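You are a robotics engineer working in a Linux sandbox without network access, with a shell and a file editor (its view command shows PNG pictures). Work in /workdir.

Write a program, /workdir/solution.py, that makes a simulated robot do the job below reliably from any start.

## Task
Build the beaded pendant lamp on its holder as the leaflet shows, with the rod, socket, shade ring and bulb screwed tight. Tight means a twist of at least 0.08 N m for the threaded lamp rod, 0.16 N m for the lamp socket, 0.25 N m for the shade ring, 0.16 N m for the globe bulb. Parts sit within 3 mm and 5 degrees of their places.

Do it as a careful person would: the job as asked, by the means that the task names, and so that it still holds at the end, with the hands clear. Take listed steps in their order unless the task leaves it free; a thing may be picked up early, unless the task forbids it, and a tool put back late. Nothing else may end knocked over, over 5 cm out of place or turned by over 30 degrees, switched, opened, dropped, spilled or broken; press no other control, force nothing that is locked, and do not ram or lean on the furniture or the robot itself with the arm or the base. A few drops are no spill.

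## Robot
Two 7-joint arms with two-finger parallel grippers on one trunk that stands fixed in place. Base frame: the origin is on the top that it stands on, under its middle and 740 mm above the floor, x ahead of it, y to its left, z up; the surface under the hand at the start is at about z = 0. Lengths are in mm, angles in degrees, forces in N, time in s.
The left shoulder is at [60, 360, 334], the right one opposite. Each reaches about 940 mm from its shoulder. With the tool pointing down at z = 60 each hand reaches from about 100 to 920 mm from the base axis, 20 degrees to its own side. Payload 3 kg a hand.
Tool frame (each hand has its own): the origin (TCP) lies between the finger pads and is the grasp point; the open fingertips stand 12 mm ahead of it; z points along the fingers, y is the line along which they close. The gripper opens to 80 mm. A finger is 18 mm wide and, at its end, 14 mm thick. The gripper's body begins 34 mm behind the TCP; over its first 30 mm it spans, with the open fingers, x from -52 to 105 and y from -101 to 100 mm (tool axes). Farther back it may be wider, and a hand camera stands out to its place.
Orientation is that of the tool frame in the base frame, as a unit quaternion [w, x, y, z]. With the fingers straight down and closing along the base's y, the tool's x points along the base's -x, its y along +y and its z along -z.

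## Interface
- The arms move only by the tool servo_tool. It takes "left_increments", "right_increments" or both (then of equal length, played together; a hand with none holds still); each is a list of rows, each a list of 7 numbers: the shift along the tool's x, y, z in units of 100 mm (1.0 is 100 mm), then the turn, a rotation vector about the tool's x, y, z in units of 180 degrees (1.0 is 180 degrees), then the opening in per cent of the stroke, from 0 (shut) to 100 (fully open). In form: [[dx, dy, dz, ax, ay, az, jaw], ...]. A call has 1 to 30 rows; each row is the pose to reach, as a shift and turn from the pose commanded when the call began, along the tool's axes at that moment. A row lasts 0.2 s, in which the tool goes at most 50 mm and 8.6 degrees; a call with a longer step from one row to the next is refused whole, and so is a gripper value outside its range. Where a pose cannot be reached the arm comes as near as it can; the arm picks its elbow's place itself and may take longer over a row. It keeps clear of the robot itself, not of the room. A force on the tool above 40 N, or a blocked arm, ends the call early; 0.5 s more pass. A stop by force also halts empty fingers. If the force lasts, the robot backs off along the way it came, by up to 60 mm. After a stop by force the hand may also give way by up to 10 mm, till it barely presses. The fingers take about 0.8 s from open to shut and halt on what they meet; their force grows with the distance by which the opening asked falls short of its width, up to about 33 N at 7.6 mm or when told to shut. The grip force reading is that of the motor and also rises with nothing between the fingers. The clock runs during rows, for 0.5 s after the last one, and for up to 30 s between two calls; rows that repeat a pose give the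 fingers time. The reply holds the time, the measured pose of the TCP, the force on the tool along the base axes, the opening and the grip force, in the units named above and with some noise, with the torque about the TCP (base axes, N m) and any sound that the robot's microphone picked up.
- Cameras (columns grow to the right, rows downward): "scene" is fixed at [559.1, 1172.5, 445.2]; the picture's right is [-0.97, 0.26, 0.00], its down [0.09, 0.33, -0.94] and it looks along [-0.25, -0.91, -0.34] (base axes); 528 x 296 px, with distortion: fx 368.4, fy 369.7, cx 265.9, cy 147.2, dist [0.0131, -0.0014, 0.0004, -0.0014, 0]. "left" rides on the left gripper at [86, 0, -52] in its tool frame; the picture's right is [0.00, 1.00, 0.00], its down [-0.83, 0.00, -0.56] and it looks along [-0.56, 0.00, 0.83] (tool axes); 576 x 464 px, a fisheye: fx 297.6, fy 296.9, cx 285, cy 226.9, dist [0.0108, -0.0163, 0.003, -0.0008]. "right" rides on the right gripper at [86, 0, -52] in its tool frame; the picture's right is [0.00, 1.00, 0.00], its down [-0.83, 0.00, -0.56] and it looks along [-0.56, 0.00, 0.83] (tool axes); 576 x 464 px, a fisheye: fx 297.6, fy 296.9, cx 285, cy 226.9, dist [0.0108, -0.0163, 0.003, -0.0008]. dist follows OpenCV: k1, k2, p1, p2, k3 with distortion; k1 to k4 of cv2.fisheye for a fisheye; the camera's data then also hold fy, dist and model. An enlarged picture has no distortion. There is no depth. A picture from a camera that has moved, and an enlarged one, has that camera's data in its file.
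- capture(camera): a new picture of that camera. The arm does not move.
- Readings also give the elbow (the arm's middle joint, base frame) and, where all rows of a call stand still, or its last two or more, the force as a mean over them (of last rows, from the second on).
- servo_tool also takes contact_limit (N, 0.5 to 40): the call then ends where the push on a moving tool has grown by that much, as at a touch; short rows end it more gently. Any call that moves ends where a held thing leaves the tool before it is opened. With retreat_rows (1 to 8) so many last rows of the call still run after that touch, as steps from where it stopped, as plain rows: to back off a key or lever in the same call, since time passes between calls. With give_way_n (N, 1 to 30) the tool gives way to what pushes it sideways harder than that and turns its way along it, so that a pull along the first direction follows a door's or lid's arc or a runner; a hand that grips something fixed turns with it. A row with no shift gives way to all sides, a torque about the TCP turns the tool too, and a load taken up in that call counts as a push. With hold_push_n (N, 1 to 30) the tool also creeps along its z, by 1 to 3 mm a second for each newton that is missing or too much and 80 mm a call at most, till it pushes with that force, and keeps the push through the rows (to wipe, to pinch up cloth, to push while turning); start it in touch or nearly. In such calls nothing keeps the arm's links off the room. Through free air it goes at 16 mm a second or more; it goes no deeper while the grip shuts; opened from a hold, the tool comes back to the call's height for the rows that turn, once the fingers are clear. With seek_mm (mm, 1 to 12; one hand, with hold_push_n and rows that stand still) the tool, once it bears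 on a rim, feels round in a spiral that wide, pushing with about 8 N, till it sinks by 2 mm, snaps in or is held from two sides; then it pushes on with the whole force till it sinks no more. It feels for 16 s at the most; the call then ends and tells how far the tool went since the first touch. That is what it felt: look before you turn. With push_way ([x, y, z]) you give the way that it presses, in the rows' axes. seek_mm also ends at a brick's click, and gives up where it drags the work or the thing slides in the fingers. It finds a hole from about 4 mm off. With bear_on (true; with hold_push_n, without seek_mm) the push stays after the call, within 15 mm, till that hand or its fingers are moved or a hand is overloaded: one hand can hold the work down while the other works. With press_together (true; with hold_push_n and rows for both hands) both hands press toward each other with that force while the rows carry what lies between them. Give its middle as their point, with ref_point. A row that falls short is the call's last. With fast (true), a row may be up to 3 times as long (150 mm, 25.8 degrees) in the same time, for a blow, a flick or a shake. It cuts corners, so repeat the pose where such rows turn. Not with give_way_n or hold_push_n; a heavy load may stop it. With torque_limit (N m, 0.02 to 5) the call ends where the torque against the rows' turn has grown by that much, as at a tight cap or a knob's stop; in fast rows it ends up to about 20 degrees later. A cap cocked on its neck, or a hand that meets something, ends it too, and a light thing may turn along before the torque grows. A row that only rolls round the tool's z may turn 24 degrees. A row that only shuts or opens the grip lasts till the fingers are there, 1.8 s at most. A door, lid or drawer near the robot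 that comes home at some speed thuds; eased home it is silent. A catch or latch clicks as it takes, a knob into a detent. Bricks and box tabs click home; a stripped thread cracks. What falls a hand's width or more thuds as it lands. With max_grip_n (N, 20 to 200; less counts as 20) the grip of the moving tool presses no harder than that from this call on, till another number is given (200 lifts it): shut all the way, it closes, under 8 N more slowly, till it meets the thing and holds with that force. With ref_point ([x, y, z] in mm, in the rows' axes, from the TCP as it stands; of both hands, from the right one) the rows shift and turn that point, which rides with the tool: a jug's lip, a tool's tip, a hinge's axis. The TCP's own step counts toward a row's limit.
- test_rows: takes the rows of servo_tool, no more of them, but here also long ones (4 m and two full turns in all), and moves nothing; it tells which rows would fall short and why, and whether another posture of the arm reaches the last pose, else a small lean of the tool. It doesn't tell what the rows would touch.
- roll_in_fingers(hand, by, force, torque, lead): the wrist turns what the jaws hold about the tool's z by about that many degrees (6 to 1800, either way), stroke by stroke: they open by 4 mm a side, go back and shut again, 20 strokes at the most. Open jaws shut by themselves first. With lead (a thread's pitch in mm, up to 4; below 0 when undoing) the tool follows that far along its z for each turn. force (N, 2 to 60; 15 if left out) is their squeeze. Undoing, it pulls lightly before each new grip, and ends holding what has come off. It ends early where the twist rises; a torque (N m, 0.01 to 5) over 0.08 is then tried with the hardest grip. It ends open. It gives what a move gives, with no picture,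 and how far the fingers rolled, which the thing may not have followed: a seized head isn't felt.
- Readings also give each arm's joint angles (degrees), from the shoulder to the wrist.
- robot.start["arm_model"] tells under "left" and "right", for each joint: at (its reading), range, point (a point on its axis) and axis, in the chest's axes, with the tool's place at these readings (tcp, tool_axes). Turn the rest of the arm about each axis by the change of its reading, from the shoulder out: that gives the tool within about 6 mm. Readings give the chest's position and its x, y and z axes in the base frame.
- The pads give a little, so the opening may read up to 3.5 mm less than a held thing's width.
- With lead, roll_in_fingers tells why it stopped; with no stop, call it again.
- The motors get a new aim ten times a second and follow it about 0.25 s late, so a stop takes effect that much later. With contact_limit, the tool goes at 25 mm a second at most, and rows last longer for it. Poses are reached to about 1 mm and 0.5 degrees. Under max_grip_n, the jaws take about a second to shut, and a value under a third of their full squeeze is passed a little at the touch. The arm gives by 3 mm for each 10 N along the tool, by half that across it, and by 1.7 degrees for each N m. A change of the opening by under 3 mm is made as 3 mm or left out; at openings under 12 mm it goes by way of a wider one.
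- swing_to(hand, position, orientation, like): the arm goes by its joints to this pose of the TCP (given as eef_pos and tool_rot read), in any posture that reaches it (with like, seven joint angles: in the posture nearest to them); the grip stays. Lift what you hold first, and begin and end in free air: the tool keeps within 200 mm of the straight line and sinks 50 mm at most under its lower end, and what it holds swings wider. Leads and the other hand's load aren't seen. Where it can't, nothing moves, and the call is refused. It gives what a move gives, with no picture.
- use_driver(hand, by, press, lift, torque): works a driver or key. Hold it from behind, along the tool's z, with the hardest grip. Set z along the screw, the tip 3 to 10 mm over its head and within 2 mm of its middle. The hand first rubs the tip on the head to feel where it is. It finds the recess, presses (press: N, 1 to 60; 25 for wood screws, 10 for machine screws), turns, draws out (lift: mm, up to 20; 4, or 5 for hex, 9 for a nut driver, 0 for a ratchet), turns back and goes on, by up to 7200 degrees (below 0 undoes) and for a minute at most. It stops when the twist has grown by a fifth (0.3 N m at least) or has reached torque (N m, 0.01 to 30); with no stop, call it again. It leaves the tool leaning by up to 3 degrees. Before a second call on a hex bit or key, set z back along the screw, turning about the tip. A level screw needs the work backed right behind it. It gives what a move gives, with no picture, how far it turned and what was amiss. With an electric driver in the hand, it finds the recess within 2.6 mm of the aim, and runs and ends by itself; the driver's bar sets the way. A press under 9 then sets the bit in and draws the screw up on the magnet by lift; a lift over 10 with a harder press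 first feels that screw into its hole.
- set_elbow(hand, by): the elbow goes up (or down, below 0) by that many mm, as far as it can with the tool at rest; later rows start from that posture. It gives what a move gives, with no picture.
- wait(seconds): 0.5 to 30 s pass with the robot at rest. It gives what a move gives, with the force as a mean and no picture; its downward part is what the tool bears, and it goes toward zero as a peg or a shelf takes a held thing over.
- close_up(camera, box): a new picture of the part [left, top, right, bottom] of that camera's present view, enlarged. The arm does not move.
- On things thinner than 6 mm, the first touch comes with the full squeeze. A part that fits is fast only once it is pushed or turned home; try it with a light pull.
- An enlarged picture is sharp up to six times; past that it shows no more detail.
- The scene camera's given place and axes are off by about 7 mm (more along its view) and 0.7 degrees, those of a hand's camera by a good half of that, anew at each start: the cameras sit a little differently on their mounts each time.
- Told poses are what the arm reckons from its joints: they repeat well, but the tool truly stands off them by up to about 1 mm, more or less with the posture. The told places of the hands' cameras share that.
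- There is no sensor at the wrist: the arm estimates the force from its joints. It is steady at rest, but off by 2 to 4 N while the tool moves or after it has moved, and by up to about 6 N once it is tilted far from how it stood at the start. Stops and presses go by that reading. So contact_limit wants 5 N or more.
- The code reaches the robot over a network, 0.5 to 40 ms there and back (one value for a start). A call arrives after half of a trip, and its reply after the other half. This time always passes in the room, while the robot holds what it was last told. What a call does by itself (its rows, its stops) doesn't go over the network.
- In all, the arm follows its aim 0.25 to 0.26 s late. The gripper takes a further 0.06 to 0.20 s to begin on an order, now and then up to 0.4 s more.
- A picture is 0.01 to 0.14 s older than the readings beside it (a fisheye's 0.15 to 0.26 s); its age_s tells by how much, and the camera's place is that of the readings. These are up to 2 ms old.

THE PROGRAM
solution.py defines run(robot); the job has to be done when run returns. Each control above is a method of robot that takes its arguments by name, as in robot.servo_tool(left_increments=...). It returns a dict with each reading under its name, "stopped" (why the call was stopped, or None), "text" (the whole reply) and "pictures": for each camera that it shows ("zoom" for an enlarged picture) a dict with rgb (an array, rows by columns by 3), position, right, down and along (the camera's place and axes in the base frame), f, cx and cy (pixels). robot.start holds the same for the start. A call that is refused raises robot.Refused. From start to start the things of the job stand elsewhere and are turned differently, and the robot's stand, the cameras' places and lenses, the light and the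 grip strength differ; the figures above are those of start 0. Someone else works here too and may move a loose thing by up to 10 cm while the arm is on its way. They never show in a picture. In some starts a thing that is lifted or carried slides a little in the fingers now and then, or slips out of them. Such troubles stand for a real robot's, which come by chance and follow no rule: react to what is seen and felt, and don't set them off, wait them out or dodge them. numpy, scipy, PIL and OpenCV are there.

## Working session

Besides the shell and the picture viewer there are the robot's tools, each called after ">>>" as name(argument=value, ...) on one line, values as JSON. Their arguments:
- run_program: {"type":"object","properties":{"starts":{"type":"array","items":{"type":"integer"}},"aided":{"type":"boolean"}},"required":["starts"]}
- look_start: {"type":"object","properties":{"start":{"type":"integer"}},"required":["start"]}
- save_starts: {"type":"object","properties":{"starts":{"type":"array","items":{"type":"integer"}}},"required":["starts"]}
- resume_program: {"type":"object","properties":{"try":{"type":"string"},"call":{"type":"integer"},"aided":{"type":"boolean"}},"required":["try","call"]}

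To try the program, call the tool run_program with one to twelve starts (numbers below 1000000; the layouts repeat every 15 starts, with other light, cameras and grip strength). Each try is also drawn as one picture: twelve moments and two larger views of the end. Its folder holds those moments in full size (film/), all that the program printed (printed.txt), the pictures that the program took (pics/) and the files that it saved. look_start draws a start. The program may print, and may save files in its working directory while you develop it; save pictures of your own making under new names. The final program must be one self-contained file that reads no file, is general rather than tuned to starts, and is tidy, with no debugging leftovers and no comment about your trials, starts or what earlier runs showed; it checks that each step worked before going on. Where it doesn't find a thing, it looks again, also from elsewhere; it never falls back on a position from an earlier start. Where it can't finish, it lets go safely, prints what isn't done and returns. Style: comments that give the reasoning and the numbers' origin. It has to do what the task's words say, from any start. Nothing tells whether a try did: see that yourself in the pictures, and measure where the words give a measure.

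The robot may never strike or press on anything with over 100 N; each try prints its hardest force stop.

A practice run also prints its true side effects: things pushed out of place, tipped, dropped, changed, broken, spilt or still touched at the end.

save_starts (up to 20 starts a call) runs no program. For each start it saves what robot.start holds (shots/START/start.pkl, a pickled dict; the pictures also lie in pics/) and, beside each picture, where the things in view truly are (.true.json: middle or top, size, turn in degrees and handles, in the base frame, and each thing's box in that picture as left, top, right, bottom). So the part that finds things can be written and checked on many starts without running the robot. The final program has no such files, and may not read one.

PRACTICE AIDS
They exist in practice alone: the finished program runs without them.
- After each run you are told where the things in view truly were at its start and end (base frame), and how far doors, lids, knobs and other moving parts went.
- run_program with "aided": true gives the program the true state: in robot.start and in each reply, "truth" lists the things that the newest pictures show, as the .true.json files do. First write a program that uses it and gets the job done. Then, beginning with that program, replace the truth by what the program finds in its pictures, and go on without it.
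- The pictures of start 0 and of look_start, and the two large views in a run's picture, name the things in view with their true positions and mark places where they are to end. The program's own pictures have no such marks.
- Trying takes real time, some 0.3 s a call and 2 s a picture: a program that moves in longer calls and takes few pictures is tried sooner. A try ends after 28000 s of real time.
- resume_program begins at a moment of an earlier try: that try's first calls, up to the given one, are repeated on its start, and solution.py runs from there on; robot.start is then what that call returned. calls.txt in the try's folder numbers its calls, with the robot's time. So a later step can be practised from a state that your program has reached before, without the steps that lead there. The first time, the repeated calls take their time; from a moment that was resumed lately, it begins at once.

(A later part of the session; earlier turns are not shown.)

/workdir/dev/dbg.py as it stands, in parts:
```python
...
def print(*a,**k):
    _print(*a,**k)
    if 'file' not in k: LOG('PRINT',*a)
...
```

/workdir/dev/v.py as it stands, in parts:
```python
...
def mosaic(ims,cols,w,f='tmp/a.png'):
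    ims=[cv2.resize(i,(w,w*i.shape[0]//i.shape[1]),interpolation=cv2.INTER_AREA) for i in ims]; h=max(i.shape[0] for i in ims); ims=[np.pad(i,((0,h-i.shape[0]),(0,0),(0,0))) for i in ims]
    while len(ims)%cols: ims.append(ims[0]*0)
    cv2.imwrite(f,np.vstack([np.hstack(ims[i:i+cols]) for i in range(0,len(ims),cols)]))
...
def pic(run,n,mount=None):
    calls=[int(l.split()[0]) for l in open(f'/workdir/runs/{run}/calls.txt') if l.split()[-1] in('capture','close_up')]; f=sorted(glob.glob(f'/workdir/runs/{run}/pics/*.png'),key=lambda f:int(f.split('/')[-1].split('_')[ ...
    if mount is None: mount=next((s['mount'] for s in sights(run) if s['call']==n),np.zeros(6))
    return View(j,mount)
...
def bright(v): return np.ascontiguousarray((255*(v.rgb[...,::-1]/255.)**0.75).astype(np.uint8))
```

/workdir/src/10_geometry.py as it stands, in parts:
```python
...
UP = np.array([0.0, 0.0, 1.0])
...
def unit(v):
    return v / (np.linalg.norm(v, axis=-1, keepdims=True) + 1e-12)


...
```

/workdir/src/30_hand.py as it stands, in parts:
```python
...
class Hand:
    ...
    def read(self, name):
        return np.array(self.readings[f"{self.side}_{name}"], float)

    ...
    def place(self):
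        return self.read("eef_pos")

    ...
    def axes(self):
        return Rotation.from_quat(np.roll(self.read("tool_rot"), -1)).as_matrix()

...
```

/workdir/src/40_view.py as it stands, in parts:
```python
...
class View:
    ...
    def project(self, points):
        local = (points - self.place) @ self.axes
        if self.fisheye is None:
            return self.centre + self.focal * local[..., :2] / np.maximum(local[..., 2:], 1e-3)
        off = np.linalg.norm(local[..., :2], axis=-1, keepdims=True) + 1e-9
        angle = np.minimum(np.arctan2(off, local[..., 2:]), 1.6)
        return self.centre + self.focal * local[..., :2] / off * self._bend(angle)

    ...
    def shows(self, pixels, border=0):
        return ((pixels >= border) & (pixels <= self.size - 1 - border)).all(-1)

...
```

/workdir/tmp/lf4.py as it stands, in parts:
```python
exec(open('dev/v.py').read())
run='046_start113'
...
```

```bash
cd /workdir && cat src/20_arm.py; cat mk.sh dev/dbg.py
```

```text
# ---------------------------------------------------------------- arm model and planning

# The trunk as balls (x, y, z, radius), as the pictures show it: a round foot on the base axis,
# a plate across it that ends in a flange behind, and a pole that leans back, whose upper end
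# is given a wide berth.
TRUNK = np.array([[0, 0, 25, 56], [0, 0, 70, 46], [-84, 0, 106, 21]]
                 + [[x, y, 94, 14] for x in range(-96, 70, 18) for y in (-15, 15)]
                 + [[-84 + 24 * np.cos(a), 24 * np.sin(a), 102, 9] for a in np.radians(np.arange(0, 360, 30))]
                 + [[-15 - 0.19 * h, 0, 120 + h, 30] for h in range(0, 800, 40)]
                 + [[-180, 0, z, 110] for z in (1000, 1130)], float)

# How far the controller keeps a hand from the axis of either arm's foot, a wrist from its own
# arm's foot, and all else apart: test_rows falls short from there on.
FOOT_KEEP_OUT, WRIST_KEEP_OUT, KEEP_OUT = 96.0, 38.0, 25.0
NO_BALLS = np.zeros((0, 4))


class Linkage:
    """Kinematics of one arm from robot.start["arm_model"], and its shape as balls."""

    def __init__(self, start, side):
        model = start["arm_model"][side]
        axes, origin = np.array(start["chest axes"], float).T, np.array(start["chest position"])
        self.at = np.array(model["at"], float)
        self.low, self.high = np.array(model["range"], float).T
        self.point = np.array(model["point"]) @ axes.T + origin
        self.axis = unit(np.array(model["axis"]) @ axes.T)
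        self.tcp = axes @ model["tcp"] + origin
        self.tool = Rotation.from_matrix(axes @ np.array(model["tool_axes"]).T).as_matrix()
        self.cross = np.array([np.cross(np.eye(3), a) for a in self.axis])
        self.link, self.centre, self.radius = map(np.array, zip(*self._shape()))
        x, y, _ = self.point[1]
        self.feet = np.array([[x, side * y, z, FOOT_KEEP_OUT] for side in (-1, 1) for z in range(15, 170, 30)])
        # Links that can meet: hand and wrist with the lower links, the forearm's far
        # half with foot and shoulder, and the hand's body with the forearm.
        a, b = np.meshgrid(self.link, self.link, indexing="ij")
        from_wrist = np.linalg.norm(self.centre - self.point[5], axis=1)
        body = ((self.centre - self.tcp) @ self.tool[:, 2] > -100)[:, None]
        self.pairs = np.nonzero((a >= 6) & (b <= 2) | (a == 7) & (b == 5) & body
                                | (a == 5) & (b <= 1) & (from_wrist < 180)[:, None])

    def _shape(self):
        """(link, centre, radius) of balls that fill the links' outlines in the pictures."""
        shoulder, upper, elbow, wrist = self.point[[1, 2, 3, 5]]
        foot = at_height(shoulder, 0)
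        u = unit(upper - shoulder)
        f = self.axis[4] * np.sign(self.axis[4] @ (wrist - elbow))
        mirror = np.sign(self.axis[0, 2])       # the left arm is the right one's mirror image
        a2, a4, a6 = mirror * self.axis[[1, 3, 5]]

        def tool(x, y, z):
            return self.tcp + self.tool @ [x, y, z]

        return [
            (0, foot + [0, 0, 95], 66), (0, foot + [-70, 0, 70], 75), (0, foot + [10, 0, 25], 68),
            (0, foot + [-80, 50, 15], 55), (0, foot + [-80, -50, 15], 55), (0, shoulder - 170 * UP, 58),
            (1, shoulder - 75 * a2, 56), (1, shoulder - 30 * a2, 60),
            (1, shoulder - 60 * a2 - 60 * UP, 56), (1, shoulder - 120 * UP - 15 * a2, 60),
            (2, shoulder + 30 * a2, 60), (2, shoulder + 75 * a2, 56), (2, shoulder + 170 * u, 58),
            (2, shoulder + 60 * a2 + 60 * u, 56), (2, shoulder + 120 * u + 15 * a2, 60),
            (3, upper - 100 * u, 60), (3, (upper + elbow) / 2 - 45 * u + 30 * a4, 56),
            (3, elbow + 60 * a4, 54), (3, elbow + 20 * a4, 56),
            (4, elbow - 20 * a4, 56), (4, elbow - 60 * a4, 54), (4, wrist - 289 * f, 57),
            (4, (wrist + elbow) / 2 - 147 * f - 30 * a4, 56),
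            (5, wrist - 230 * f, 57), (5, wrist - 180 * f + 45 * a6, 45),
            (5, wrist - 135 * f + 80 * a6, 32), (5, wrist - 95 * f + 90 * a6, 34),
            (5, wrist - 50 * f + 92 * a6, 38), (5, wrist + 82 * a6, 48), (5, wrist + 35 * a6, 52),
            (6, wrist, 52), (6, (wrist + tool(0, 0, -207)) / 2, 54), (6, tool(0, 0, -243), 48),
            (6, tool(0, 0, -207), 50), (6, tool(0, 0, -170), 48),
            (7, tool(0, 0, -128), 47), (7, tool(0, -58, -124), 30), (7, tool(0, 58, -124), 30),
            (7, tool(86, 0, -55), 23), (7, tool(97, 0, -46), 9), (7, tool(62, 0, -85), 15),
            *[(7, tool(-42, y, z), 18) for y in (-10, 10) for z in (-47, -70)],
            *[(7, tool(0, y, -86), 32) for y in (-72, -36, 0, 36, 72)],
            *[(7, tool(0, y, -58), 25) for y in (-80, -48, -16, 16, 48, 80)]]

    def frames(self, q):
        """Rotation and shift of the eight links, for each row of joint angles."""
        angle = np.radians(q - self.at)[..., None, None]
        rot, shift = np.empty((len(q), 8, 3, 3)), np.zeros((len(q), 8, 3))
        rot[:, 0] = np.eye(3)
        for j, k in enumerate(self.cross):
            joint = np.eye(3) + np.sin(angle[:, j]) * k + (1 - np.cos(angle[:, j])) * (k @ k)
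            rot[:, j + 1] = rot[:, j] @ joint
            shift[:, j + 1] = shift[:, j] + (rot[:, j] - rot[:, j + 1]) @ self.point[j]
        return rot, shift

    def pose(self, q):
        rot, shift = self.frames(np.atleast_2d(q))
        return rot[:, 7] @ self.tcp + shift[:, 7], rot[:, 7] @ self.tool

    def balls(self, q, extra=NO_BALLS):
        """Centres and radii of the arm's balls, then of extra ones given in tool axes."""
        link = np.r_[self.link, np.full(len(extra), 7)]
        centre = np.r_[self.centre, self.tcp + extra[:, :3] @ self.tool.T]
        rot, shift = self.frames(np.atleast_2d(q))
        centres = np.einsum("nmab,mb->nma", rot[:, link], centre) + shift[:, link]
        return centres, np.r_[self.radius, extra[:, 3]]

    def solve(self, q, place, axes, steps=40):
        """Least joint motion from each row of q to the pose, which is also how servo_tool
        moves the arm. Gives the angles and whether they reach it."""
        q = np.array(np.atleast_2d(q), float)
        for step in range(steps + 1):
            rot, shift = self.frames(q)
            tcp = rot[:, 7] @ self.tcp + shift[:, 7]
            twist = Rotation.from_matrix(axes @ (rot[:, 7] @ self.tool).transpose(0, 2, 1)).as_rotvec()
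            error = np.c_[(place - tcp) / 300, twist]       # 300 mm weigh as much as a radian
            worst = np.abs(error).max(1)
            if step == steps or worst.max() < 1e-4:
                return q, worst < 2e-3
            axis = np.einsum("njab,jb->nja", rot[:, :7], self.axis)
            point = np.einsum("njab,jb->nja", rot[:, :7], self.point) + shift[:, :7]
            jac = np.concatenate([np.cross(axis, tcp[:, None] - point) / 300, axis], 2)
            square = jac.transpose(0, 2, 1) @ jac + 1e-3 * np.eye(6)
            change = np.degrees(jac @ np.linalg.solve(square, error[..., None]))[..., 0]
            change /= np.maximum(1, np.abs(change).max(1, keepdims=True) / 25)
            q = np.clip(q + change, self.low + 2, self.high - 2)

    def slack(self, q):
        """Degrees left to the nearest joint limit."""
        return np.minimum(q - self.low, self.high - q).min(-1)


def finger_balls(opening):
    """The fingers in tool axes: 18 x 14 mm at the ends, splayed outward farther back."""
    half = opening / 2
    return np.array([[x, s * (half + out), z, r] for s in (-1, 1) for x, out, z, r in
                     ((-3.5, 7, 6.5, 8), (3.5, 7, 6.5, 8), (0, 7, -1, 10), (0, 12, -12, 11), (0, 24, -26, 12))], float)


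def gaps(centres, radius, balls):
    """For each posture and each of its balls, the gap to the nearest of other balls."""
    squares = (centres ** 2).sum(2)[..., None] + (balls[:, :3] ** 2).sum(1)
    between = np.sqrt(np.maximum(squares - 2 * centres @ balls[:, :3].T, 0))
    return (between - balls[:, 3]).min(2) - radius


# A way to go straight from start to place. above and there are the joint angles at both;
# rolled are those to which the wrist may have to roll there; space is what it was planned in.
Approach = namedtuple("Approach", "cost start place axes above there rolled space")
ROLL = np.eye(7)[6]


class Space:
    """The room that one arm has among the things on the table, the trunk and the other arm.
    The work is what fingers and load may touch, though the rest of the arm may not. Balls and
    solids are a little larger than life; leeway takes that many mm off again."""

    def __init__(self, linkage, solids, other, opening, load, work=(), leeway=0.0):
        self.linkage, self.solids, self.other, self.work, self.leeway = linkage, solids, other, work, leeway
        fingers = finger_balls(opening)
        self.extra = np.r_[fingers, load]
        self.hand = slice(np.argmax(linkage.link == 7), len(linkage.link) + len(fingers))
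        # Toward its ends, the palm has corners that stand up to 8 mm out from its balls.
        self.corners = np.abs(np.r_[(linkage.centre - linkage.tcp) @ linkage.tool[:, 1], fingers[:, 1]])[self.hand] / 10

    def clearances(self, q):
        """For each row of joint angles, the mm left between the arm and itself, to the other
        arm, from its links to the things about, and from fingers and load to them."""
        arm = self.linkage
        centres, radius = arm.balls(q, self.extra)
        link = np.r_[arm.link, np.full(len(self.extra), 8)]         # 8: fingers and load
        shy = radius + np.select([link == 8, link == 6], [10, WRIST_KEEP_OUT], KEEP_OUT)
        a, b = arm.pairs
        own = np.linalg.norm(centres[:, a] - centres[:, b], axis=2) - radius[b]
        own = (own - np.where((link[a] > 5) & (link[b] <= 1), shy[a], radius[a])).min(1)
        a, b = link == 8, link <= 2
        tips = np.linalg.norm(centres[:, a, None] - centres[:, None, b], axis=3)
        own = np.minimum(own, (tips - shy[a, None] - radius[b]).min((1, 2)))
        own = np.minimum(own, gaps(centres[:, self.hand], radius[self.hand] + self.corners, arm.feet).min(1))
        other = gaps(centres, np.minimum(shy, radius + KEEP_OUT), self.other)[:, link > 0].min(1)
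        # The balls fit the links more loosely than the hand, so these are given some mm more.
        grown = (radius + np.select([link == 8, link == 7], [0, 2], 10))[link > 0]
        centres, link = centres[:, link > 0], link[link > 0]
        things = gaps(centres, grown, TRUNK)
        for solid in self.solids:
            counts = link > (2 if isinstance(solid, Slab) else 0)       # the shoulder cannot rise out of a slab
            things = np.minimum(things, np.where(counts, solid.distance(centres) - grown, np.inf))
        tips = things[:, link == 8].min(1)
        for solid in self.work:
            things = np.minimum(things, solid.distance(centres) - grown)
        links = np.minimum(things + self.leeway, centres[..., 2] - grown + 3)[:, link < 8].min(1)
        return np.c_[own, other, links, tips + self.leeway]

    def gap(self, q):
        return self.clearances(q).min(1)

    def is_free(self, a, b, need):
        """Whether the straight way in joint space keeps the clearance need(q)."""
        q = np.linspace(a, b, int(np.abs(b - a).max() / 2.5) + 2)
        return all((self.gap(part) >= need(part)).all() for part in (q[::5], q))

    def route(self, start, goal, rng, margin=20.0):
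        """Postures to pass on the way from start to goal, or None. Two trees of free
        postures grow from the ends till they meet; then the corners are cut."""
        ends = np.array([start, goal])
        spare = np.minimum(self.gap(ends) - 1, margin)
        floor = min(self.linkage.pose(ends)[0][:, 2].min() - 15, 100)

        def need(q):
            # Near an end the arm may be as close to things as it is there.
            away = np.abs(q[:, None] - ends).max(2)
            wanted = np.minimum((spare + np.maximum(away - 8, 0) * 0.6).min(1), margin)
            return np.where(self.linkage.pose(q)[0][:, 2] < floor, np.inf, wanted)

        if self.is_free(start, goal, need):
            return [goal]
        trees = [[(start, None)], [(goal, None)]]
        for attempt in range(900):
            mine, theirs = trees[attempt % 2], trees[1 - attempt % 2]
            aim = start + rng.uniform() * (goal - start) + rng.normal(0, 20 + attempt / 8, 7)
            aim = np.clip(aim, self.linkage.low + 4, self.linkage.high - 4)
            near = min(mine, key=lambda node: np.linalg.norm(node[0] - aim))
            aim = near[0] + (aim - near[0]) * min(1, rng.uniform(10, 50) / np.abs(aim - near[0]).max())
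            if not self.is_free(near[0], aim, need):
                continue
            mine.append((aim, near))
            across = min(theirs, key=lambda node: np.linalg.norm(node[0] - aim))
            if self.is_free(aim, across[0], need):
                halves = [[], []]
                for half, node in zip(halves, (across, mine[-1]) if attempt % 2 else (mine[-1], across)):
                    while node:
                        half.append(node[0])
                        node = node[1]
                return self._shorten(halves[0][::-1] + halves[1], need)[1:]
        return None

    def _shorten(self, way, need):
        """Skip the corners that can be skipped, and draw the others toward their neighbours."""
        short, i = [way[0]], 0
        while i < len(way) - 1:
            i = next(j for j in range(len(way) - 1, i, -1) if j == i + 1 or self.is_free(way[i], way[j], need))
            short.append(way[i])
        for share in (0.6, 0.4, 0.25):
            for i in range(1, len(short) - 1):
                pulled = short[i] + share * ((short[i - 1] + short[i + 1]) / 2 - short[i])
                if self.is_free(short[i - 1], pulled, need) and self.is_free(pulled, short[i + 1], need):
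                    short[i] = pulled
        return short

    def approaches(self, places, axes, rise, now, rng, sweep=0.0, tries=1200):
        """Ways to come straight to one of the given poses, best first: from rise mm above, or from
        its own offset. With sweep the wrist must also be free to roll that many degrees either way."""
        arm = self.linkage
        if not len(axes):
            return []
        offsets = rise if np.ndim(rise) else np.tile(rise * UP, (len(axes), 1))
        index = rng.integers(len(axes), size=tries)
        seeds = rng.uniform(arm.low, arm.high, (tries, 7))
        seeds[::3] = np.clip(now + rng.normal(0, 1, seeds[::3].shape) * [15, 10, 15, 10, 15, 10, 70],
                             arm.low, arm.high)

        def cost(q, clear, slack):
            """Room and distance from the joints' ends count most; then a short way there and
            a forearm that is not twisted, from which the other places are easy to reach."""
            travel = np.abs(q - now) @ [1, 1, 1, 1, 0.8, 0.8, 0.35]
            room = (120 / (np.maximum(clear, 0) + 4)).sum(1) + 150 / (np.maximum(slack, 0) + 2)
            return np.where((clear.min(1) > 0) & (slack >= 2), room + travel / 25 + (q[:, 4] / 50) ** 2, np.inf)

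        for kept in (60, 200):      # the second round searches near the best of the first
            there, ok = arm.solve(seeds, places[index], axes[index], 25)
            if not ok.any():
                return []
            there, index = there[ok], index[ok]
            clear, slack = self.clearances(there), arm.slack(there)
            order = np.lexsort((-np.minimum(clear.min(1), slack - 2), cost(there, clear, slack)))[:kept]
            there, index, clear, slack = there[order], index[order], clear[order], slack[order]
            if kept == 60:
                seeds = np.repeat(there, 10, 0) + rng.normal(0, 10, (10 * len(there), 7))
                index = (np.repeat(index, 10) + rng.integers(-2, 3, len(seeds))) % len(axes)
        for roll in np.linspace(-sweep, sweep, 9) if sweep else ():
            rolled = there + roll * ROLL
            clear, slack = np.minimum(clear, self.clearances(rolled)), np.minimum(slack, arm.slack(rolled))
        above = there
        for share in np.linspace(0, 1, int(np.ceil(np.linalg.norm(offsets[0]) / 15)) + 1)[1:]:
            above, ok = arm.solve(above, (places + share * offsets)[index], axes[index], 8)
            clear = np.minimum(clear, self.clearances(above))
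            slack = np.minimum(slack, np.where(ok, arm.slack(above), 0))
        costs = cost(above, clear, slack)
        return [Approach(costs[i], places[k] + offsets[k], places[k], axes[k], above[i], there[i],
                         there[i] + np.outer([-1, 1], ROLL) * (90 if sweep else 0), self)
                for i, k in zip(np.argsort(costs), index[np.argsort(costs)]) if np.isfinite(costs[i])]
#!/bin/sh
cat src/*.py dev/dbg.py "$@" > solution.py


# ---- development log (not part of the final program)
import time, pickle
np.set_printoptions(precision=1, suppress=True, linewidth=220)
_log=open('log.txt','w'); _S={'calls':0,'clock':0,'truth':[]}
def LOG(*a): print(f"[{_S['calls']} {_S['clock']:.0f}s]",*a,file=_log,flush=True)
def _gaps(side,q):
    h=_S.get(side)
    return h and (h.space([]).clearances(np.array([h.joints if q is None else q]))[0].round(),h.joints.round(),h.other.joints.round())
_HI=Hand.__init__
def _hi(s,*a): _HI(s,*a); _S[s.side]=s
Hand.__init__=_hi
class _Robot:
    def __init__(s,r): s._r=r; s.start=r.start; s.Refused=r.Refused
    def __getattr__(s,n):
        def call(**k):
            try: r=getattr(s._r,n)(**k)
            except s._r.Refused as e:
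                LOG('refused',n,str(e)[:30],k.get('hand'),np.round(k.get('like',0)),_gaps(k.get('hand'),k.get('like'))); raise
            _S['calls']+=1; _S['clock']=r.get('clock',_S['clock'])
            for p in (r.get('pictures') or {}).values(): p['call']=_S['calls']
            if r.get('truth') and n=='capture': _S['truth']=r['truth']
            heard=[l for l in r['text'].split('\n') if 'heard' in l]
            if n=='test_rows' and 'every row is in reach' not in r['text']: LOG('test_rows',r['text'][r['text'].find('('):][:70].replace('\n',' '),_gaps(r['text'].split()[0],None))
            if r.get('stopped') or heard or n=='roll_in_fingers' or 'seek_mm' in k:
                side=k.get('hand') or ('left' if 'left_increments' in k else 'right')
                LOG('  ',n,side,r.get(side+'_eef_pos'),'w',r.get(side+'_gripper_width'),'F',r.get(side+'_wrist_force'),(r.get('stopped') or '')[:110],heard or '',r.get('fingers rolled',''),r.get('strokes',''))
            return r
        return call
_V=View.__init__
def _vi(s,p,*a): _V(s,p,*a); s.call=p.get('call'); s.mount=a[0]
View.__init__=_vi
_sights=[]; _sight=sight
def sight(view,shape,pose,reach,spread):
    g=_sight(view,shape,pose,reach,spread); _,s,p=g; n=getattr(getattr(shape,'shape',shape),'name',None) or {id(BUSH):'bush',id(TIP):'tip'}.get(id(getattr(shape,'shape',shape)),'nut')
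    import sys; who=sys._getframe(1).f_code.co_name
    _sights.append(dict(call=view.call,who=who,name=n,guess=tuple(pose),pose=tuple(p),score=s,reach=reach,spread=spread,mount=view.mount))
    if who!='recognise':
        t=min(_S['truth'],key=lambda t:np.linalg.norm(t['centre']-(p.foot+p.axis*shape.height/2)),default=None)
        LOG('   sight',who,n,f'pic {view.call} {s:.2f}',p.foot,'d',p.foot-pose.foot,f'tilt {angle_between(p.axis,UP):.1f}',(t['name'],t['centre'],t.get('tilt')) if t else '')
    return g
_cal=calibrate
def calibrate(*a):
    r=_cal(*a); LOG('calibrate',len(a[0]),f'{r[0]:.2f}',r[1],f'{r[2]:.1f}',r[3][:3],np.round(r[3][3:],2).tolist()); return r
_bp=best_place
def best_place(*a):
    r=_bp(*a); LOG('best_place',f'{r[0]:.2f}',r[1:]); return r
def _wrap(c,n,f):
    o=getattr(c,n)
    def w(s,*a,**k):
        r=o(s,*a,**k); f(s,r,*a,**k); return r
    setattr(c,n,w)
def _G(g): return f'm{g.merit:.0f} s{g.score:.2f} {g.pose.foot} {np.round(g.pose.axis,2).tolist()}'
_wrap(Scene,'suspects',lambda s,r,h,v,p,*a: LOG('  suspects',p.name,'pic',v.call,[(x.view.call,round(x.merit),_G(x.guesses[0])) for x in r[:3]]))
_wrap(Scene,'confirm',lambda s,r,p,x: LOG('  confirm',p.name,r and (r.middle,round(angle_between(r.pose.axis,UP))),[(t['centre'],t.get('tilt')) for t in _S['truth'] if apart(t['centre'],x.middle)<30]))
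_wrap(Scene,'note',lambda s,r,p,g,*a: LOG('   note',p.name,_G(g),bool(r)))
_wrap(Scene,'look_from',lambda s,r,e,t,*a: LOG('look_from',t,r and (r.side,r.place)))
_wrap(Hand,'come_to',lambda s,r,ways,*a: LOG(' come_to',s.side,r and (round(r.cost),r.place,r.there.round(),'off',round(np.abs(s.joints-r.above).max())),'' if not ways or r is ways[0] else 'NOT FIRST'))
_wrap(Hand,'travel',lambda s,r,*a: r or LOG('  travel failed',s.side,s.joints,a[0]))
_print=print
def print(*a,**k):
    _print(*a,**k)
    if 'file' not in k: LOG('PRINT',*a)
_run=run
def run(robot):
    t0=time.time(); c0=time.process_time()
    try: _run(_Robot(robot))
    finally:
        pickle.dump(_sights,open('sights.pkl','wb')); _print(f"clock {_S['clock']:.0f} calls {_S['calls']} real {time.time()-t0:.0f} cpu {time.process_time()-c0:.0f}")
if 'Builder' in globals():
    _wrap(Builder,'plan',lambda s,r,t,*a: LOG('PLAN',t.part.name,t.pose.foot,r[0] and r[0].side,r[1:]))
    _wrap(Builder,'see_hold',lambda s,r: LOG('  hold',s.hold.foot,np.round(s.hold.axis,3).tolist(),'w',s.hand.width))
    _lg=Builder.let_go
    def _lg2(s): LOG('  let go at',in_base(s.hold,s.hand.place,s.hand.axes).foot); _lg(s)
    Builder.let_go=_lg2
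```

```bash
cd /workdir && cp solution.py old/solution_final_046.py && cat > solution.py <<'E'
import numpy as np
def run(robot):
    s=robot.start
    print({k:s.get(k) for k in ('clock','stopped','right_eef_pos','right_tool_rot','right_gripper_width','right_joint angles','left_eef_pos')})
    r=robot.capture(camera='scene'); print([(t['name'],t['centre']) for t in r.get('truth',[]) if t['name'] in('leaflet','drum shade')])
    r=robot.capture(camera='right'); print([(t['name'],t['centre']) for t in r.get('truth',[]) if t['name'] in('leaflet','drum shade')])
E
```

```text
(no output)
```

>>> resume_program(try="046_start113", call=662, aided=true)

```text
start 113: the program ran to its end; ended at 1014 s after 2 calls; force stops 0; side effects: none; picture: runs/047_start113/film.png
truly, at the start (base frame, mm): pendant canopy middle [442.0, 456.0, 20.0], turned -91.0 degrees; brass collar middle [328.0, 109.0, 6.0], turned -56.0 degrees; large ribbed bead middle [195.0, 321.0, 21.0], turned -90.0 degrees; brass collar middle [169.0, 217.0, 6.0], turned -99.0 degrees; medium ribbed bead middle [201.0, 427.0, 18.0], turned -97.0 degrees; brass collar middle [274.0, 162.0, 6.0], turned -71.0 degrees; small ribbed bead middle [286.0, 354.0, 14.0], turned -108.0 degrees; socket cup middle [240.0, -156.0, 7.0], turned -90.0 degrees; drum shade middle [470.0, -167.0, 20.0], turned -89.0 degrees; threaded lamp rod middle [400.0, -314.0, 111.0], turned -90.0 degrees; lamp socket middle [169.0, -139.0, 24.0], turned -74.0 degrees; shade ring middle [199.0, -375.0, 7.0], turned -120.0 degrees; globe bulb middle [400.0, -372.0, 44.0], turned -90.0 degrees; leaflet middle [538.0, 140.0, 133.0], turned -92.0 degrees
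truly, at the end (base frame, mm): pendant canopy middle [270.0, 15.0, 38.0], turned -169.0 degrees; brass collar middle [271.0, 15.0, 64.0], turned -33.0 degrees; large ribbed bead middle [270.0, 16.0, 91.0], turned -128.0 degrees; brass collar middle [270.0, 14.0, 165.0], turned -145.0 degrees; medium ribbed bead middle [269.0, 14.0, 142.0], turned 177.0 degrees; brass collar middle [270.0, 15.0, 118.0], turned -67.0 degrees; small ribbed bead middle [270.0, 14.0, 185.0], turned -162.0 degrees; socket cup middle [270.0, 15.0, 206.0], turned -78.0 degrees; drum shade middle [489.0, -129.0, 22.0], turned -67.0 degrees; threaded lamp rod middle [270.0, 15.0, 119.0], turned -63.0 degrees; lamp socket middle [270.0, 15.0, 228.0], turned -49.0 degrees; shade ring middle [199.0, -375.0, 7.0], turned -120.0 degrees; globe bulb middle [400.0, -372.0, 44.0], turned -90.0 degrees; leaflet middle [539.0, 144.0, 133.0], turned -92.0 degrees
{'clock': 1013.6, 'stopped': 'stopped (right hand): the held thing left the tool; the commanded pose is now the measured one', 'right_eef_pos': [528.2, -127.4, 332.1], 'right_tool_rot': [0.063, -0.614, 0.787, 0.006], 'right_gripper_width': 0.0, 'right_joint angles': [27.2, -7.5, -1.4, 129.2, 2.6, 51.5, -51.5], 'left_eef_pos': [508.7, 163.4, 607.1]}
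[('drum shade', [489.0, -129.0, 22.0]), ('leaflet', [539.0, 144.0, 133.0])]
[('drum shade', [489.0, -129.0, 22.0]), ('leaflet', [539.0, 144.0, 133.0])]
```

>>> resume_program(try="046_start113", call=661, aided=true)

```text
start 113: the program ran to its end; ended at 1012 s after 2 calls; force stops 0; side effects: pd shade is still touched; picture: runs/048_start113/film.png
truly, at the start (base frame, mm): pendant canopy middle [442.0, 456.0, 20.0], turned -91.0 degrees; brass collar middle [328.0, 109.0, 6.0], turned -56.0 degrees; large ribbed bead middle [195.0, 321.0, 21.0], turned -90.0 degrees; brass collar middle [169.0, 217.0, 6.0], turned -99.0 degrees; medium ribbed bead middle [201.0, 427.0, 18.0], turned -97.0 degrees; brass collar middle [274.0, 162.0, 6.0], turned -71.0 degrees; small ribbed bead middle [286.0, 354.0, 14.0], turned -108.0 degrees; socket cup middle [240.0, -156.0, 7.0], turned -90.0 degrees; drum shade middle [470.0, -167.0, 20.0], turned -89.0 degrees; threaded lamp rod middle [400.0, -314.0, 111.0], turned -90.0 degrees; lamp socket middle [169.0, -139.0, 24.0], turned -74.0 degrees; shade ring middle [199.0, -375.0, 7.0], turned -120.0 degrees; globe bulb middle [400.0, -372.0, 44.0], turned -90.0 degrees; leaflet middle [538.0, 140.0, 133.0], turned -92.0 degrees
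truly, at the end (base frame, mm): pendant canopy middle [270.0, 15.0, 38.0], turned -169.0 degrees; brass collar middle [271.0, 15.0, 64.0], turned -33.0 degrees; large ribbed bead middle [270.0, 16.0, 91.0], turned -128.0 degrees; brass collar middle [270.0, 14.0, 165.0], turned -145.0 degrees; medium ribbed bead middle [269.0, 14.0, 142.0], turned 177.0 degrees; brass collar middle [270.0, 15.0, 118.0], turned -67.0 degrees; small ribbed bead middle [270.0, 14.0, 185.0], turned -162.0 degrees; socket cup middle [270.0, 15.0, 206.0], turned -78.0 degrees; drum shade middle [549.0, -252.0, 328.0], turned -96.0 degrees; threaded lamp rod middle [270.0, 15.0, 119.0], turned -63.0 degrees; lamp socket middle [270.0, 15.0, 228.0], turned -49.0 degrees; shade ring middle [199.0, -375.0, 7.0], turned -120.0 degrees; globe bulb middle [400.0, -372.0, 44.0], turned -90.0 degrees
{'clock': 1012.3, 'stopped': None, 'right_eef_pos': [605.4, -286.6, 348.5], 'right_tool_rot': [0.109, -0.493, 0.863, -0.009], 'right_gripper_width': 2.7, 'right_joint angles': [14.0, -6.0, -7.1, 126.6, 4.2, 47.6, -55.0], 'left_eef_pos': [509.6, 160.5, 606.7]}
[('drum shade', [549.0, -252.0, 328.0])]
[('drum shade', [549.0, -252.0, 328.0])]
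```

```bash
cd /workdir && cat src/*.py > solution.py && cmp solution.py old/solution_final_046.py && cmp solution.py runs/046_start113/solution.py && echo restored && ls runs/048_start113/film runs/048_start113/pics | tail -20 && cat > tmp/lf5.py <<'E'
import cv2,glob,numpy as np
g=lambda f:cv2.cvtColor(cv2.imread(f),cv2.COLOR_BGR2GRAY)
t=g('runs/046_start113/film/03_108s.png')[215:275,200:290]
for run in('048','047'):
    f=sorted(glob.glob(f'runs/{run}_start113/film/*.png'))[-1]
    r=cv2.matchTemplate(g(f)[195:295,180:310],t,cv2.TM_CCOEFF_NORMED); _,m,_,p=cv2.minMaxLoc(r); print(f,round(m,2),np.array(p)-20)
E
python3 tmp/lf5.py
cat > tmp/stack.py <<'E'
exec(open('dev/v.py').read())
import os
runs=sorted(glob.glob('runs/04[56]_start1*'),key=lambda r:int(r.split('start')[1]))
ims=[]
for r in runs:
    run=os.path.basename(r); k=int(run.split('start')[1])%15
    h=np.array({0:(202,244),3:(202,244),11:(270,-85)}.get(k,(270,15)),float)
    calls=[(int(l.split()[0]),l.split()[-1]) for l in open(r+'/calls.txt')]
    rolls=[n for n,c in calls if c=='roll_in_fingers']
    last=rolls[-1]
    # the socket's screwing is the first roll after the long stretch without any
    gaps=np.diff(rolls); sock=rolls[int(np.argmax(gaps))+1]
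    best=None
    for n,c in calls:
        if c!='capture' or n<sock-90: continue
        v=pic(run,n,np.zeros(6)); P=np.array([[*h,z] for z in(20,215)]); px=v.project(P)
        if not v.shows(px,15).all() or (((P-v.place)@v.axes[:,2])<20).any(): continue
        d=v.place-np.r_[*h,120]; side=np.hypot(*d[:2])/np.linalg.norm(d)
        s=np.linalg.norm(px[0]-px[1])*side*(1 if abs(n-sock)<95 else .5)
        if best is None or s>best[0]: best=(s,n,v)
    s,n,v=best
    # resample on the upright plane through the lamp's axis that faces the camera
    out=unit(np.r_[v.place[:2]-h,0]); across=np.cross(UP,out)
    Z,A=np.meshgrid(np.arange(250,0,-.55),np.arange(-48,48,.55),indexing='ij')
    P=np.r_[h,0]+Z[...,None]*UP+A[...,None]*across
    im=cv2.remap(bright(v),v.project(P).astype(np.float32),None,cv2.INTER_LINEAR)
    for z in(64,118,165,206): y=int((250-z)/.55); cv2.line(im,(0,y),(12,y),(0,0,255),2)
    cv2.putText(im,f'{run[-3:]} #{n}',(3,16),0,.55,(0,255,255),2); ims.append(im)
mosaic(ims,8,175)
E
python3 tmp/stack.py
```

```text
restored
runs/048_start113/film:
00_0s.png
01_36s.png
02_60s.png
03_97s.png
04_122s.png
05_172s.png
06_213s.png
07_425s.png
08_545s.png
09_761s.png
10_941s.png
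11_1012s.png

runs/048_start113/pics:
713_scene.json
713_scene.png
714_right.json
714_right.png
runs/048_start113/film/11_1012s.png 0.99 [0 0]
runs/047_start113/film/11_1014s.png 0.99 [-1  1]
```

View /workdir/tmp/a.png

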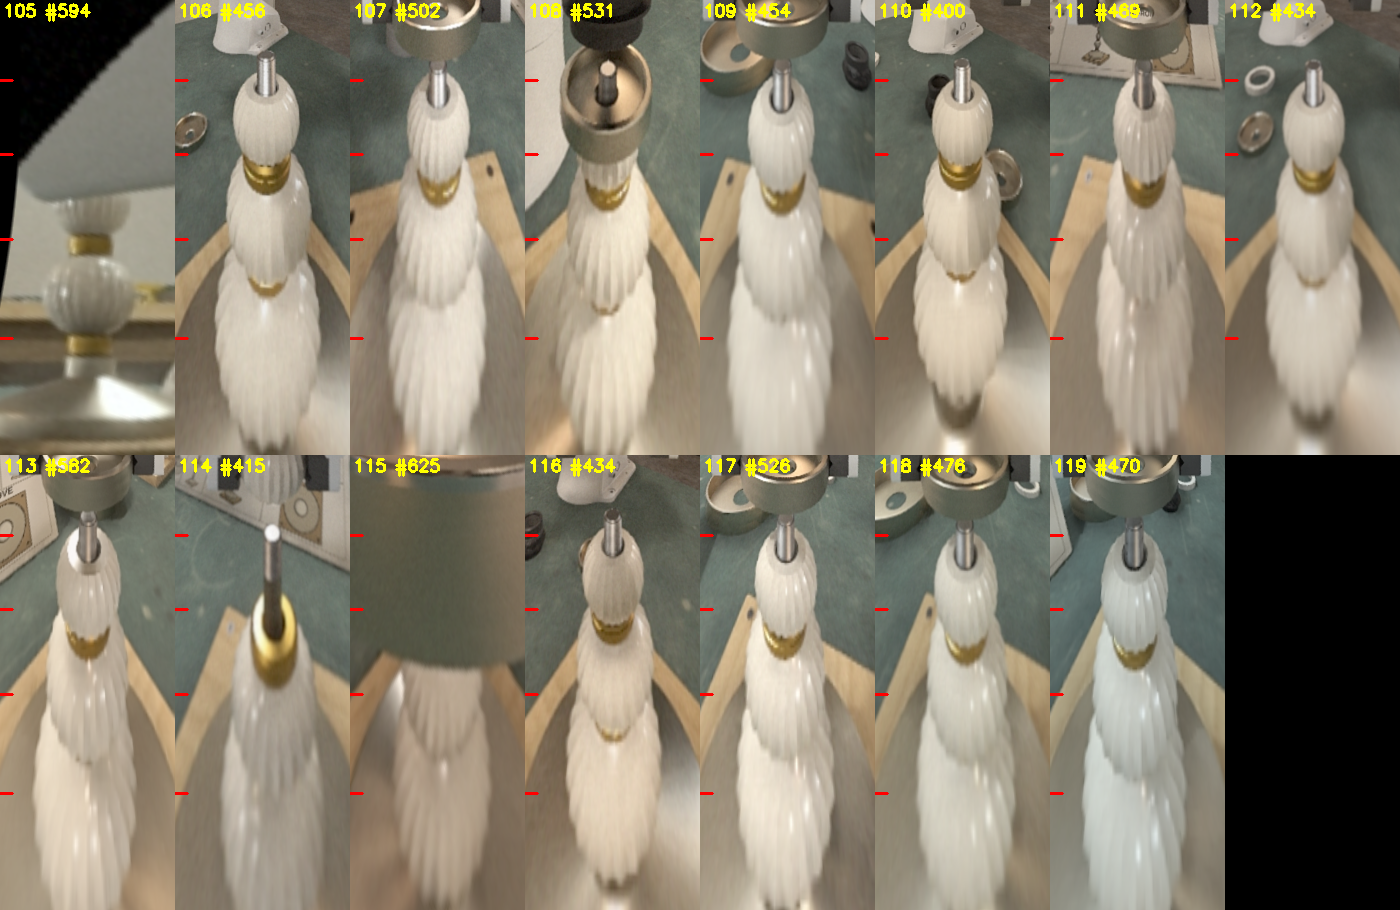

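```bash
cd /workdir && cat > tmp/stack2.py <<'E'
exec(open('dev/v.py').read())
import os
runs=sorted(glob.glob('runs/04[56]_start1*'),key=lambda r:int(r.split('start')[1]))
ims=[]
for r in runs:
    run=os.path.basename(r); k=int(run.split('start')[1])%15
    h=np.array({0:(202,244),3:(202,244),11:(270,-85)}.get(k,(270,15)),float)
    calls=[(int(l.split()[0]),l.split()[-1]) for l in open(r+'/calls.txt')]
    rolls=[n for n,c in calls if c=='roll_in_fingers']
    sock=rolls[int(np.argmax(np.diff(rolls)))+1]
    n=[n for n,c in calls if c=='capture' and n<sock][-3]      # the look at the socket held over the lamp
    v=pic(run,n,np.zeros(6))
    out=unit(np.r_[v.place[:2]-h,0]); across=np.cross(UP,out)
    Z,A=np.meshgrid(np.arange(255,60,-.5),np.arange(-44,44,.5),indexing='ij')
    P=np.r_[h,0]+Z[...,None]*UP+A[...,None]*across
    im=cv2.remap(bright(v),v.project(P).astype(np.float32),None,cv2.INTER_LINEAR)
    for z in(118,165,206): y=int((255-z)/.5); cv2.line(im,(0,y),(12,y),(0,0,255),2)
    cv2.putText(im,f'{run[-3:]} #{n}',(3,16),0,.55,(0,255,255),2); ims.append(im)
mosaic(ims,8,176)
E
python3 tmp/stack2.py; grep -n "open(\|pickle\|truth\|start[0-9]\|TODO\|debug" solution.py; python3 -m pyflakes solution.py 2>&1 | head -3; python3 -c "import ast;ast.parse(open('solution.py').read())"; head -30 solution.py
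```

```text
python3.13: No module named pyflakes
"""Builds the beaded pendant lamp on its holder.

The hand cameras find the holder and the leaflet, and are calibrated on the holder. All parts are
turned shapes, so each is found by laying its outline on a picture's edges: on the table, in the
fingers and on the lamp. For each step of the leaflet, the arm with the best way takes the part,
measures how it lies in the fingers, lowers it onto the lamp and checks its seat; a threaded part
is then rolled down till the twist rises. Whatever goes amiss is raised as Trouble, and the step
is taken up again from what can then be seen. Lengths are in mm and angles in degrees.
"""
import copy
from collections import Counter, namedtuple

import cv2
import numpy as np
from scipy import ndimage
from scipy.spatial.transform import Rotation

UP = np.array([0.0, 0.0, 1.0])
DOWN = np.diag([-1.0, 1.0, -1.0])   # tool axes with the fingers down, closing along y


class Trouble(Exception):
    """A step did not work out; the message says what was seen or felt."""


# ---------------------------------------------------------------- geometry

def unit(v):
    return v / (np.linalg.norm(v, axis=-1, keepdims=True) + 1e-12)
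```

View /workdir/tmp/a.png

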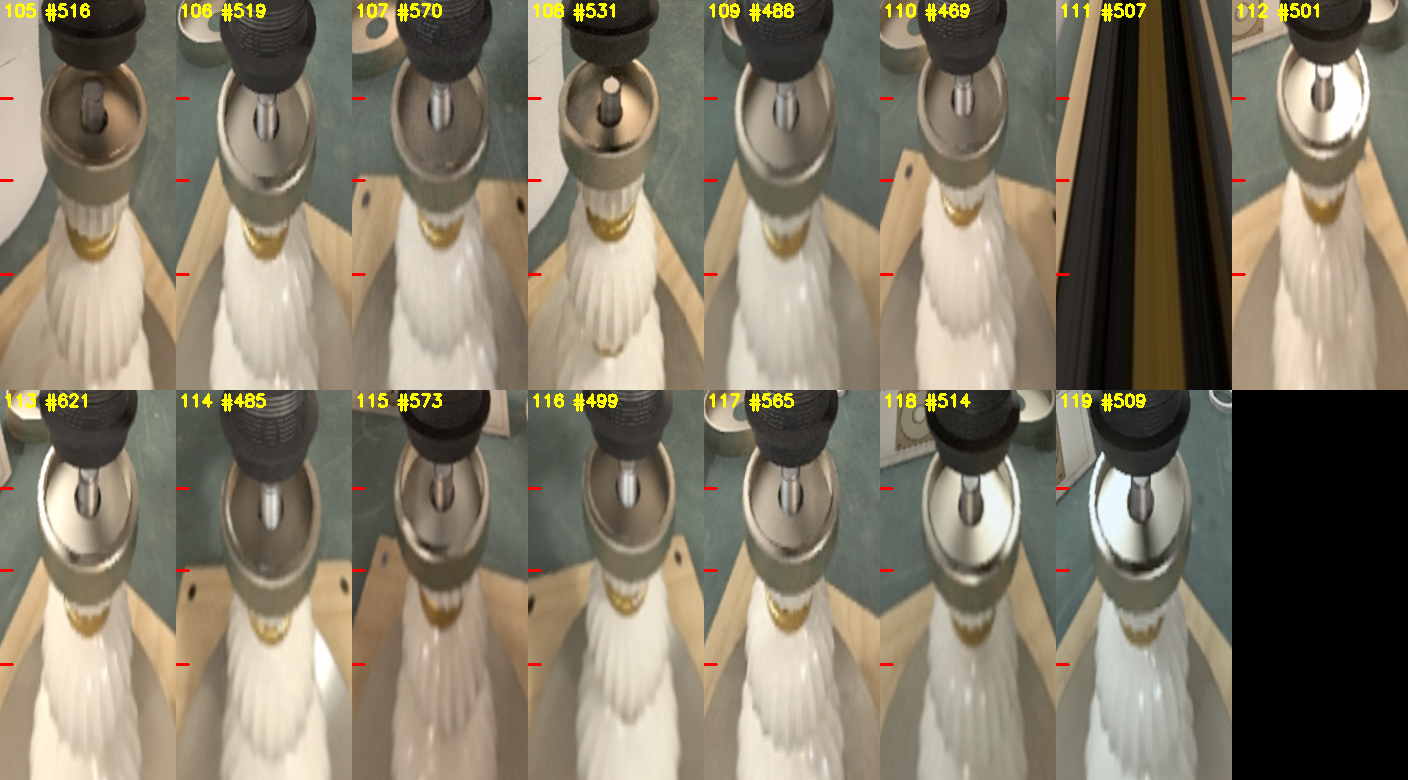

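```bash
cd /workdir && cat > tmp/s3.py <<'E'
exec(open('dev/v.py').read())
run='045_start111'; calls=[(int(l.split()[0]),l.split()[-1]) for l in open(f'runs/{run}/calls.txt')]
rolls=[n for n,c in calls if c=='roll_in_fingers']; print(rolls); sock=rolls[int(np.argmax(np.diff(rolls)))+1]
ims=[]
for n in [n for n,c in calls if c=='capture' and n<sock][-6:]:
    im=bright(pic(run,n,np.zeros(6))); cv2.putText(im,str(n),(10,30),0,1,(0,255,255),2); ims.append(im)
mosaic(ims,3,440)
E
python3 tmp/s3.py; cat runs/045_start111/printed.txt; cmp solution.py runs/045_start111/solution.py && cmp solution.py runs/046_start119/solution.py && echo final-is-tested-version
```

```text
[155, 156, 527, 528, 644, 645, 692]
The lamp is built.
final-is-tested-version
```

View /workdir/tmp/a.png

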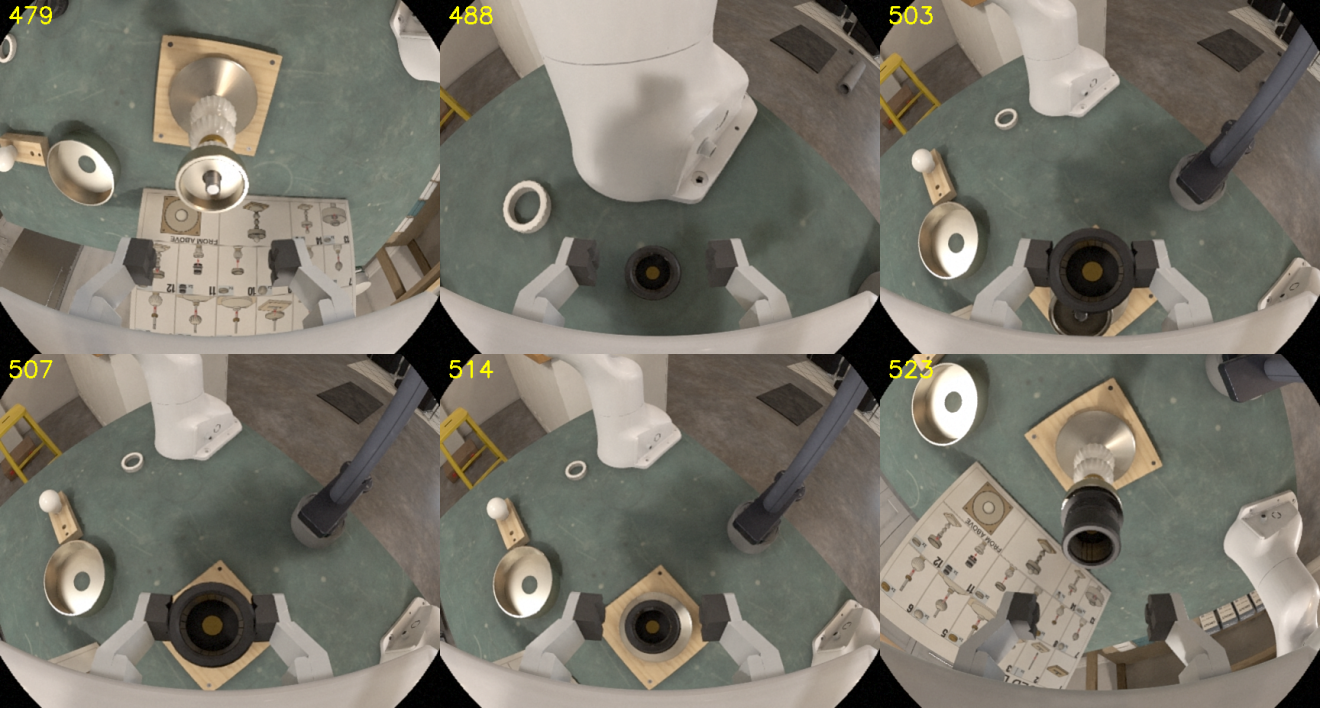

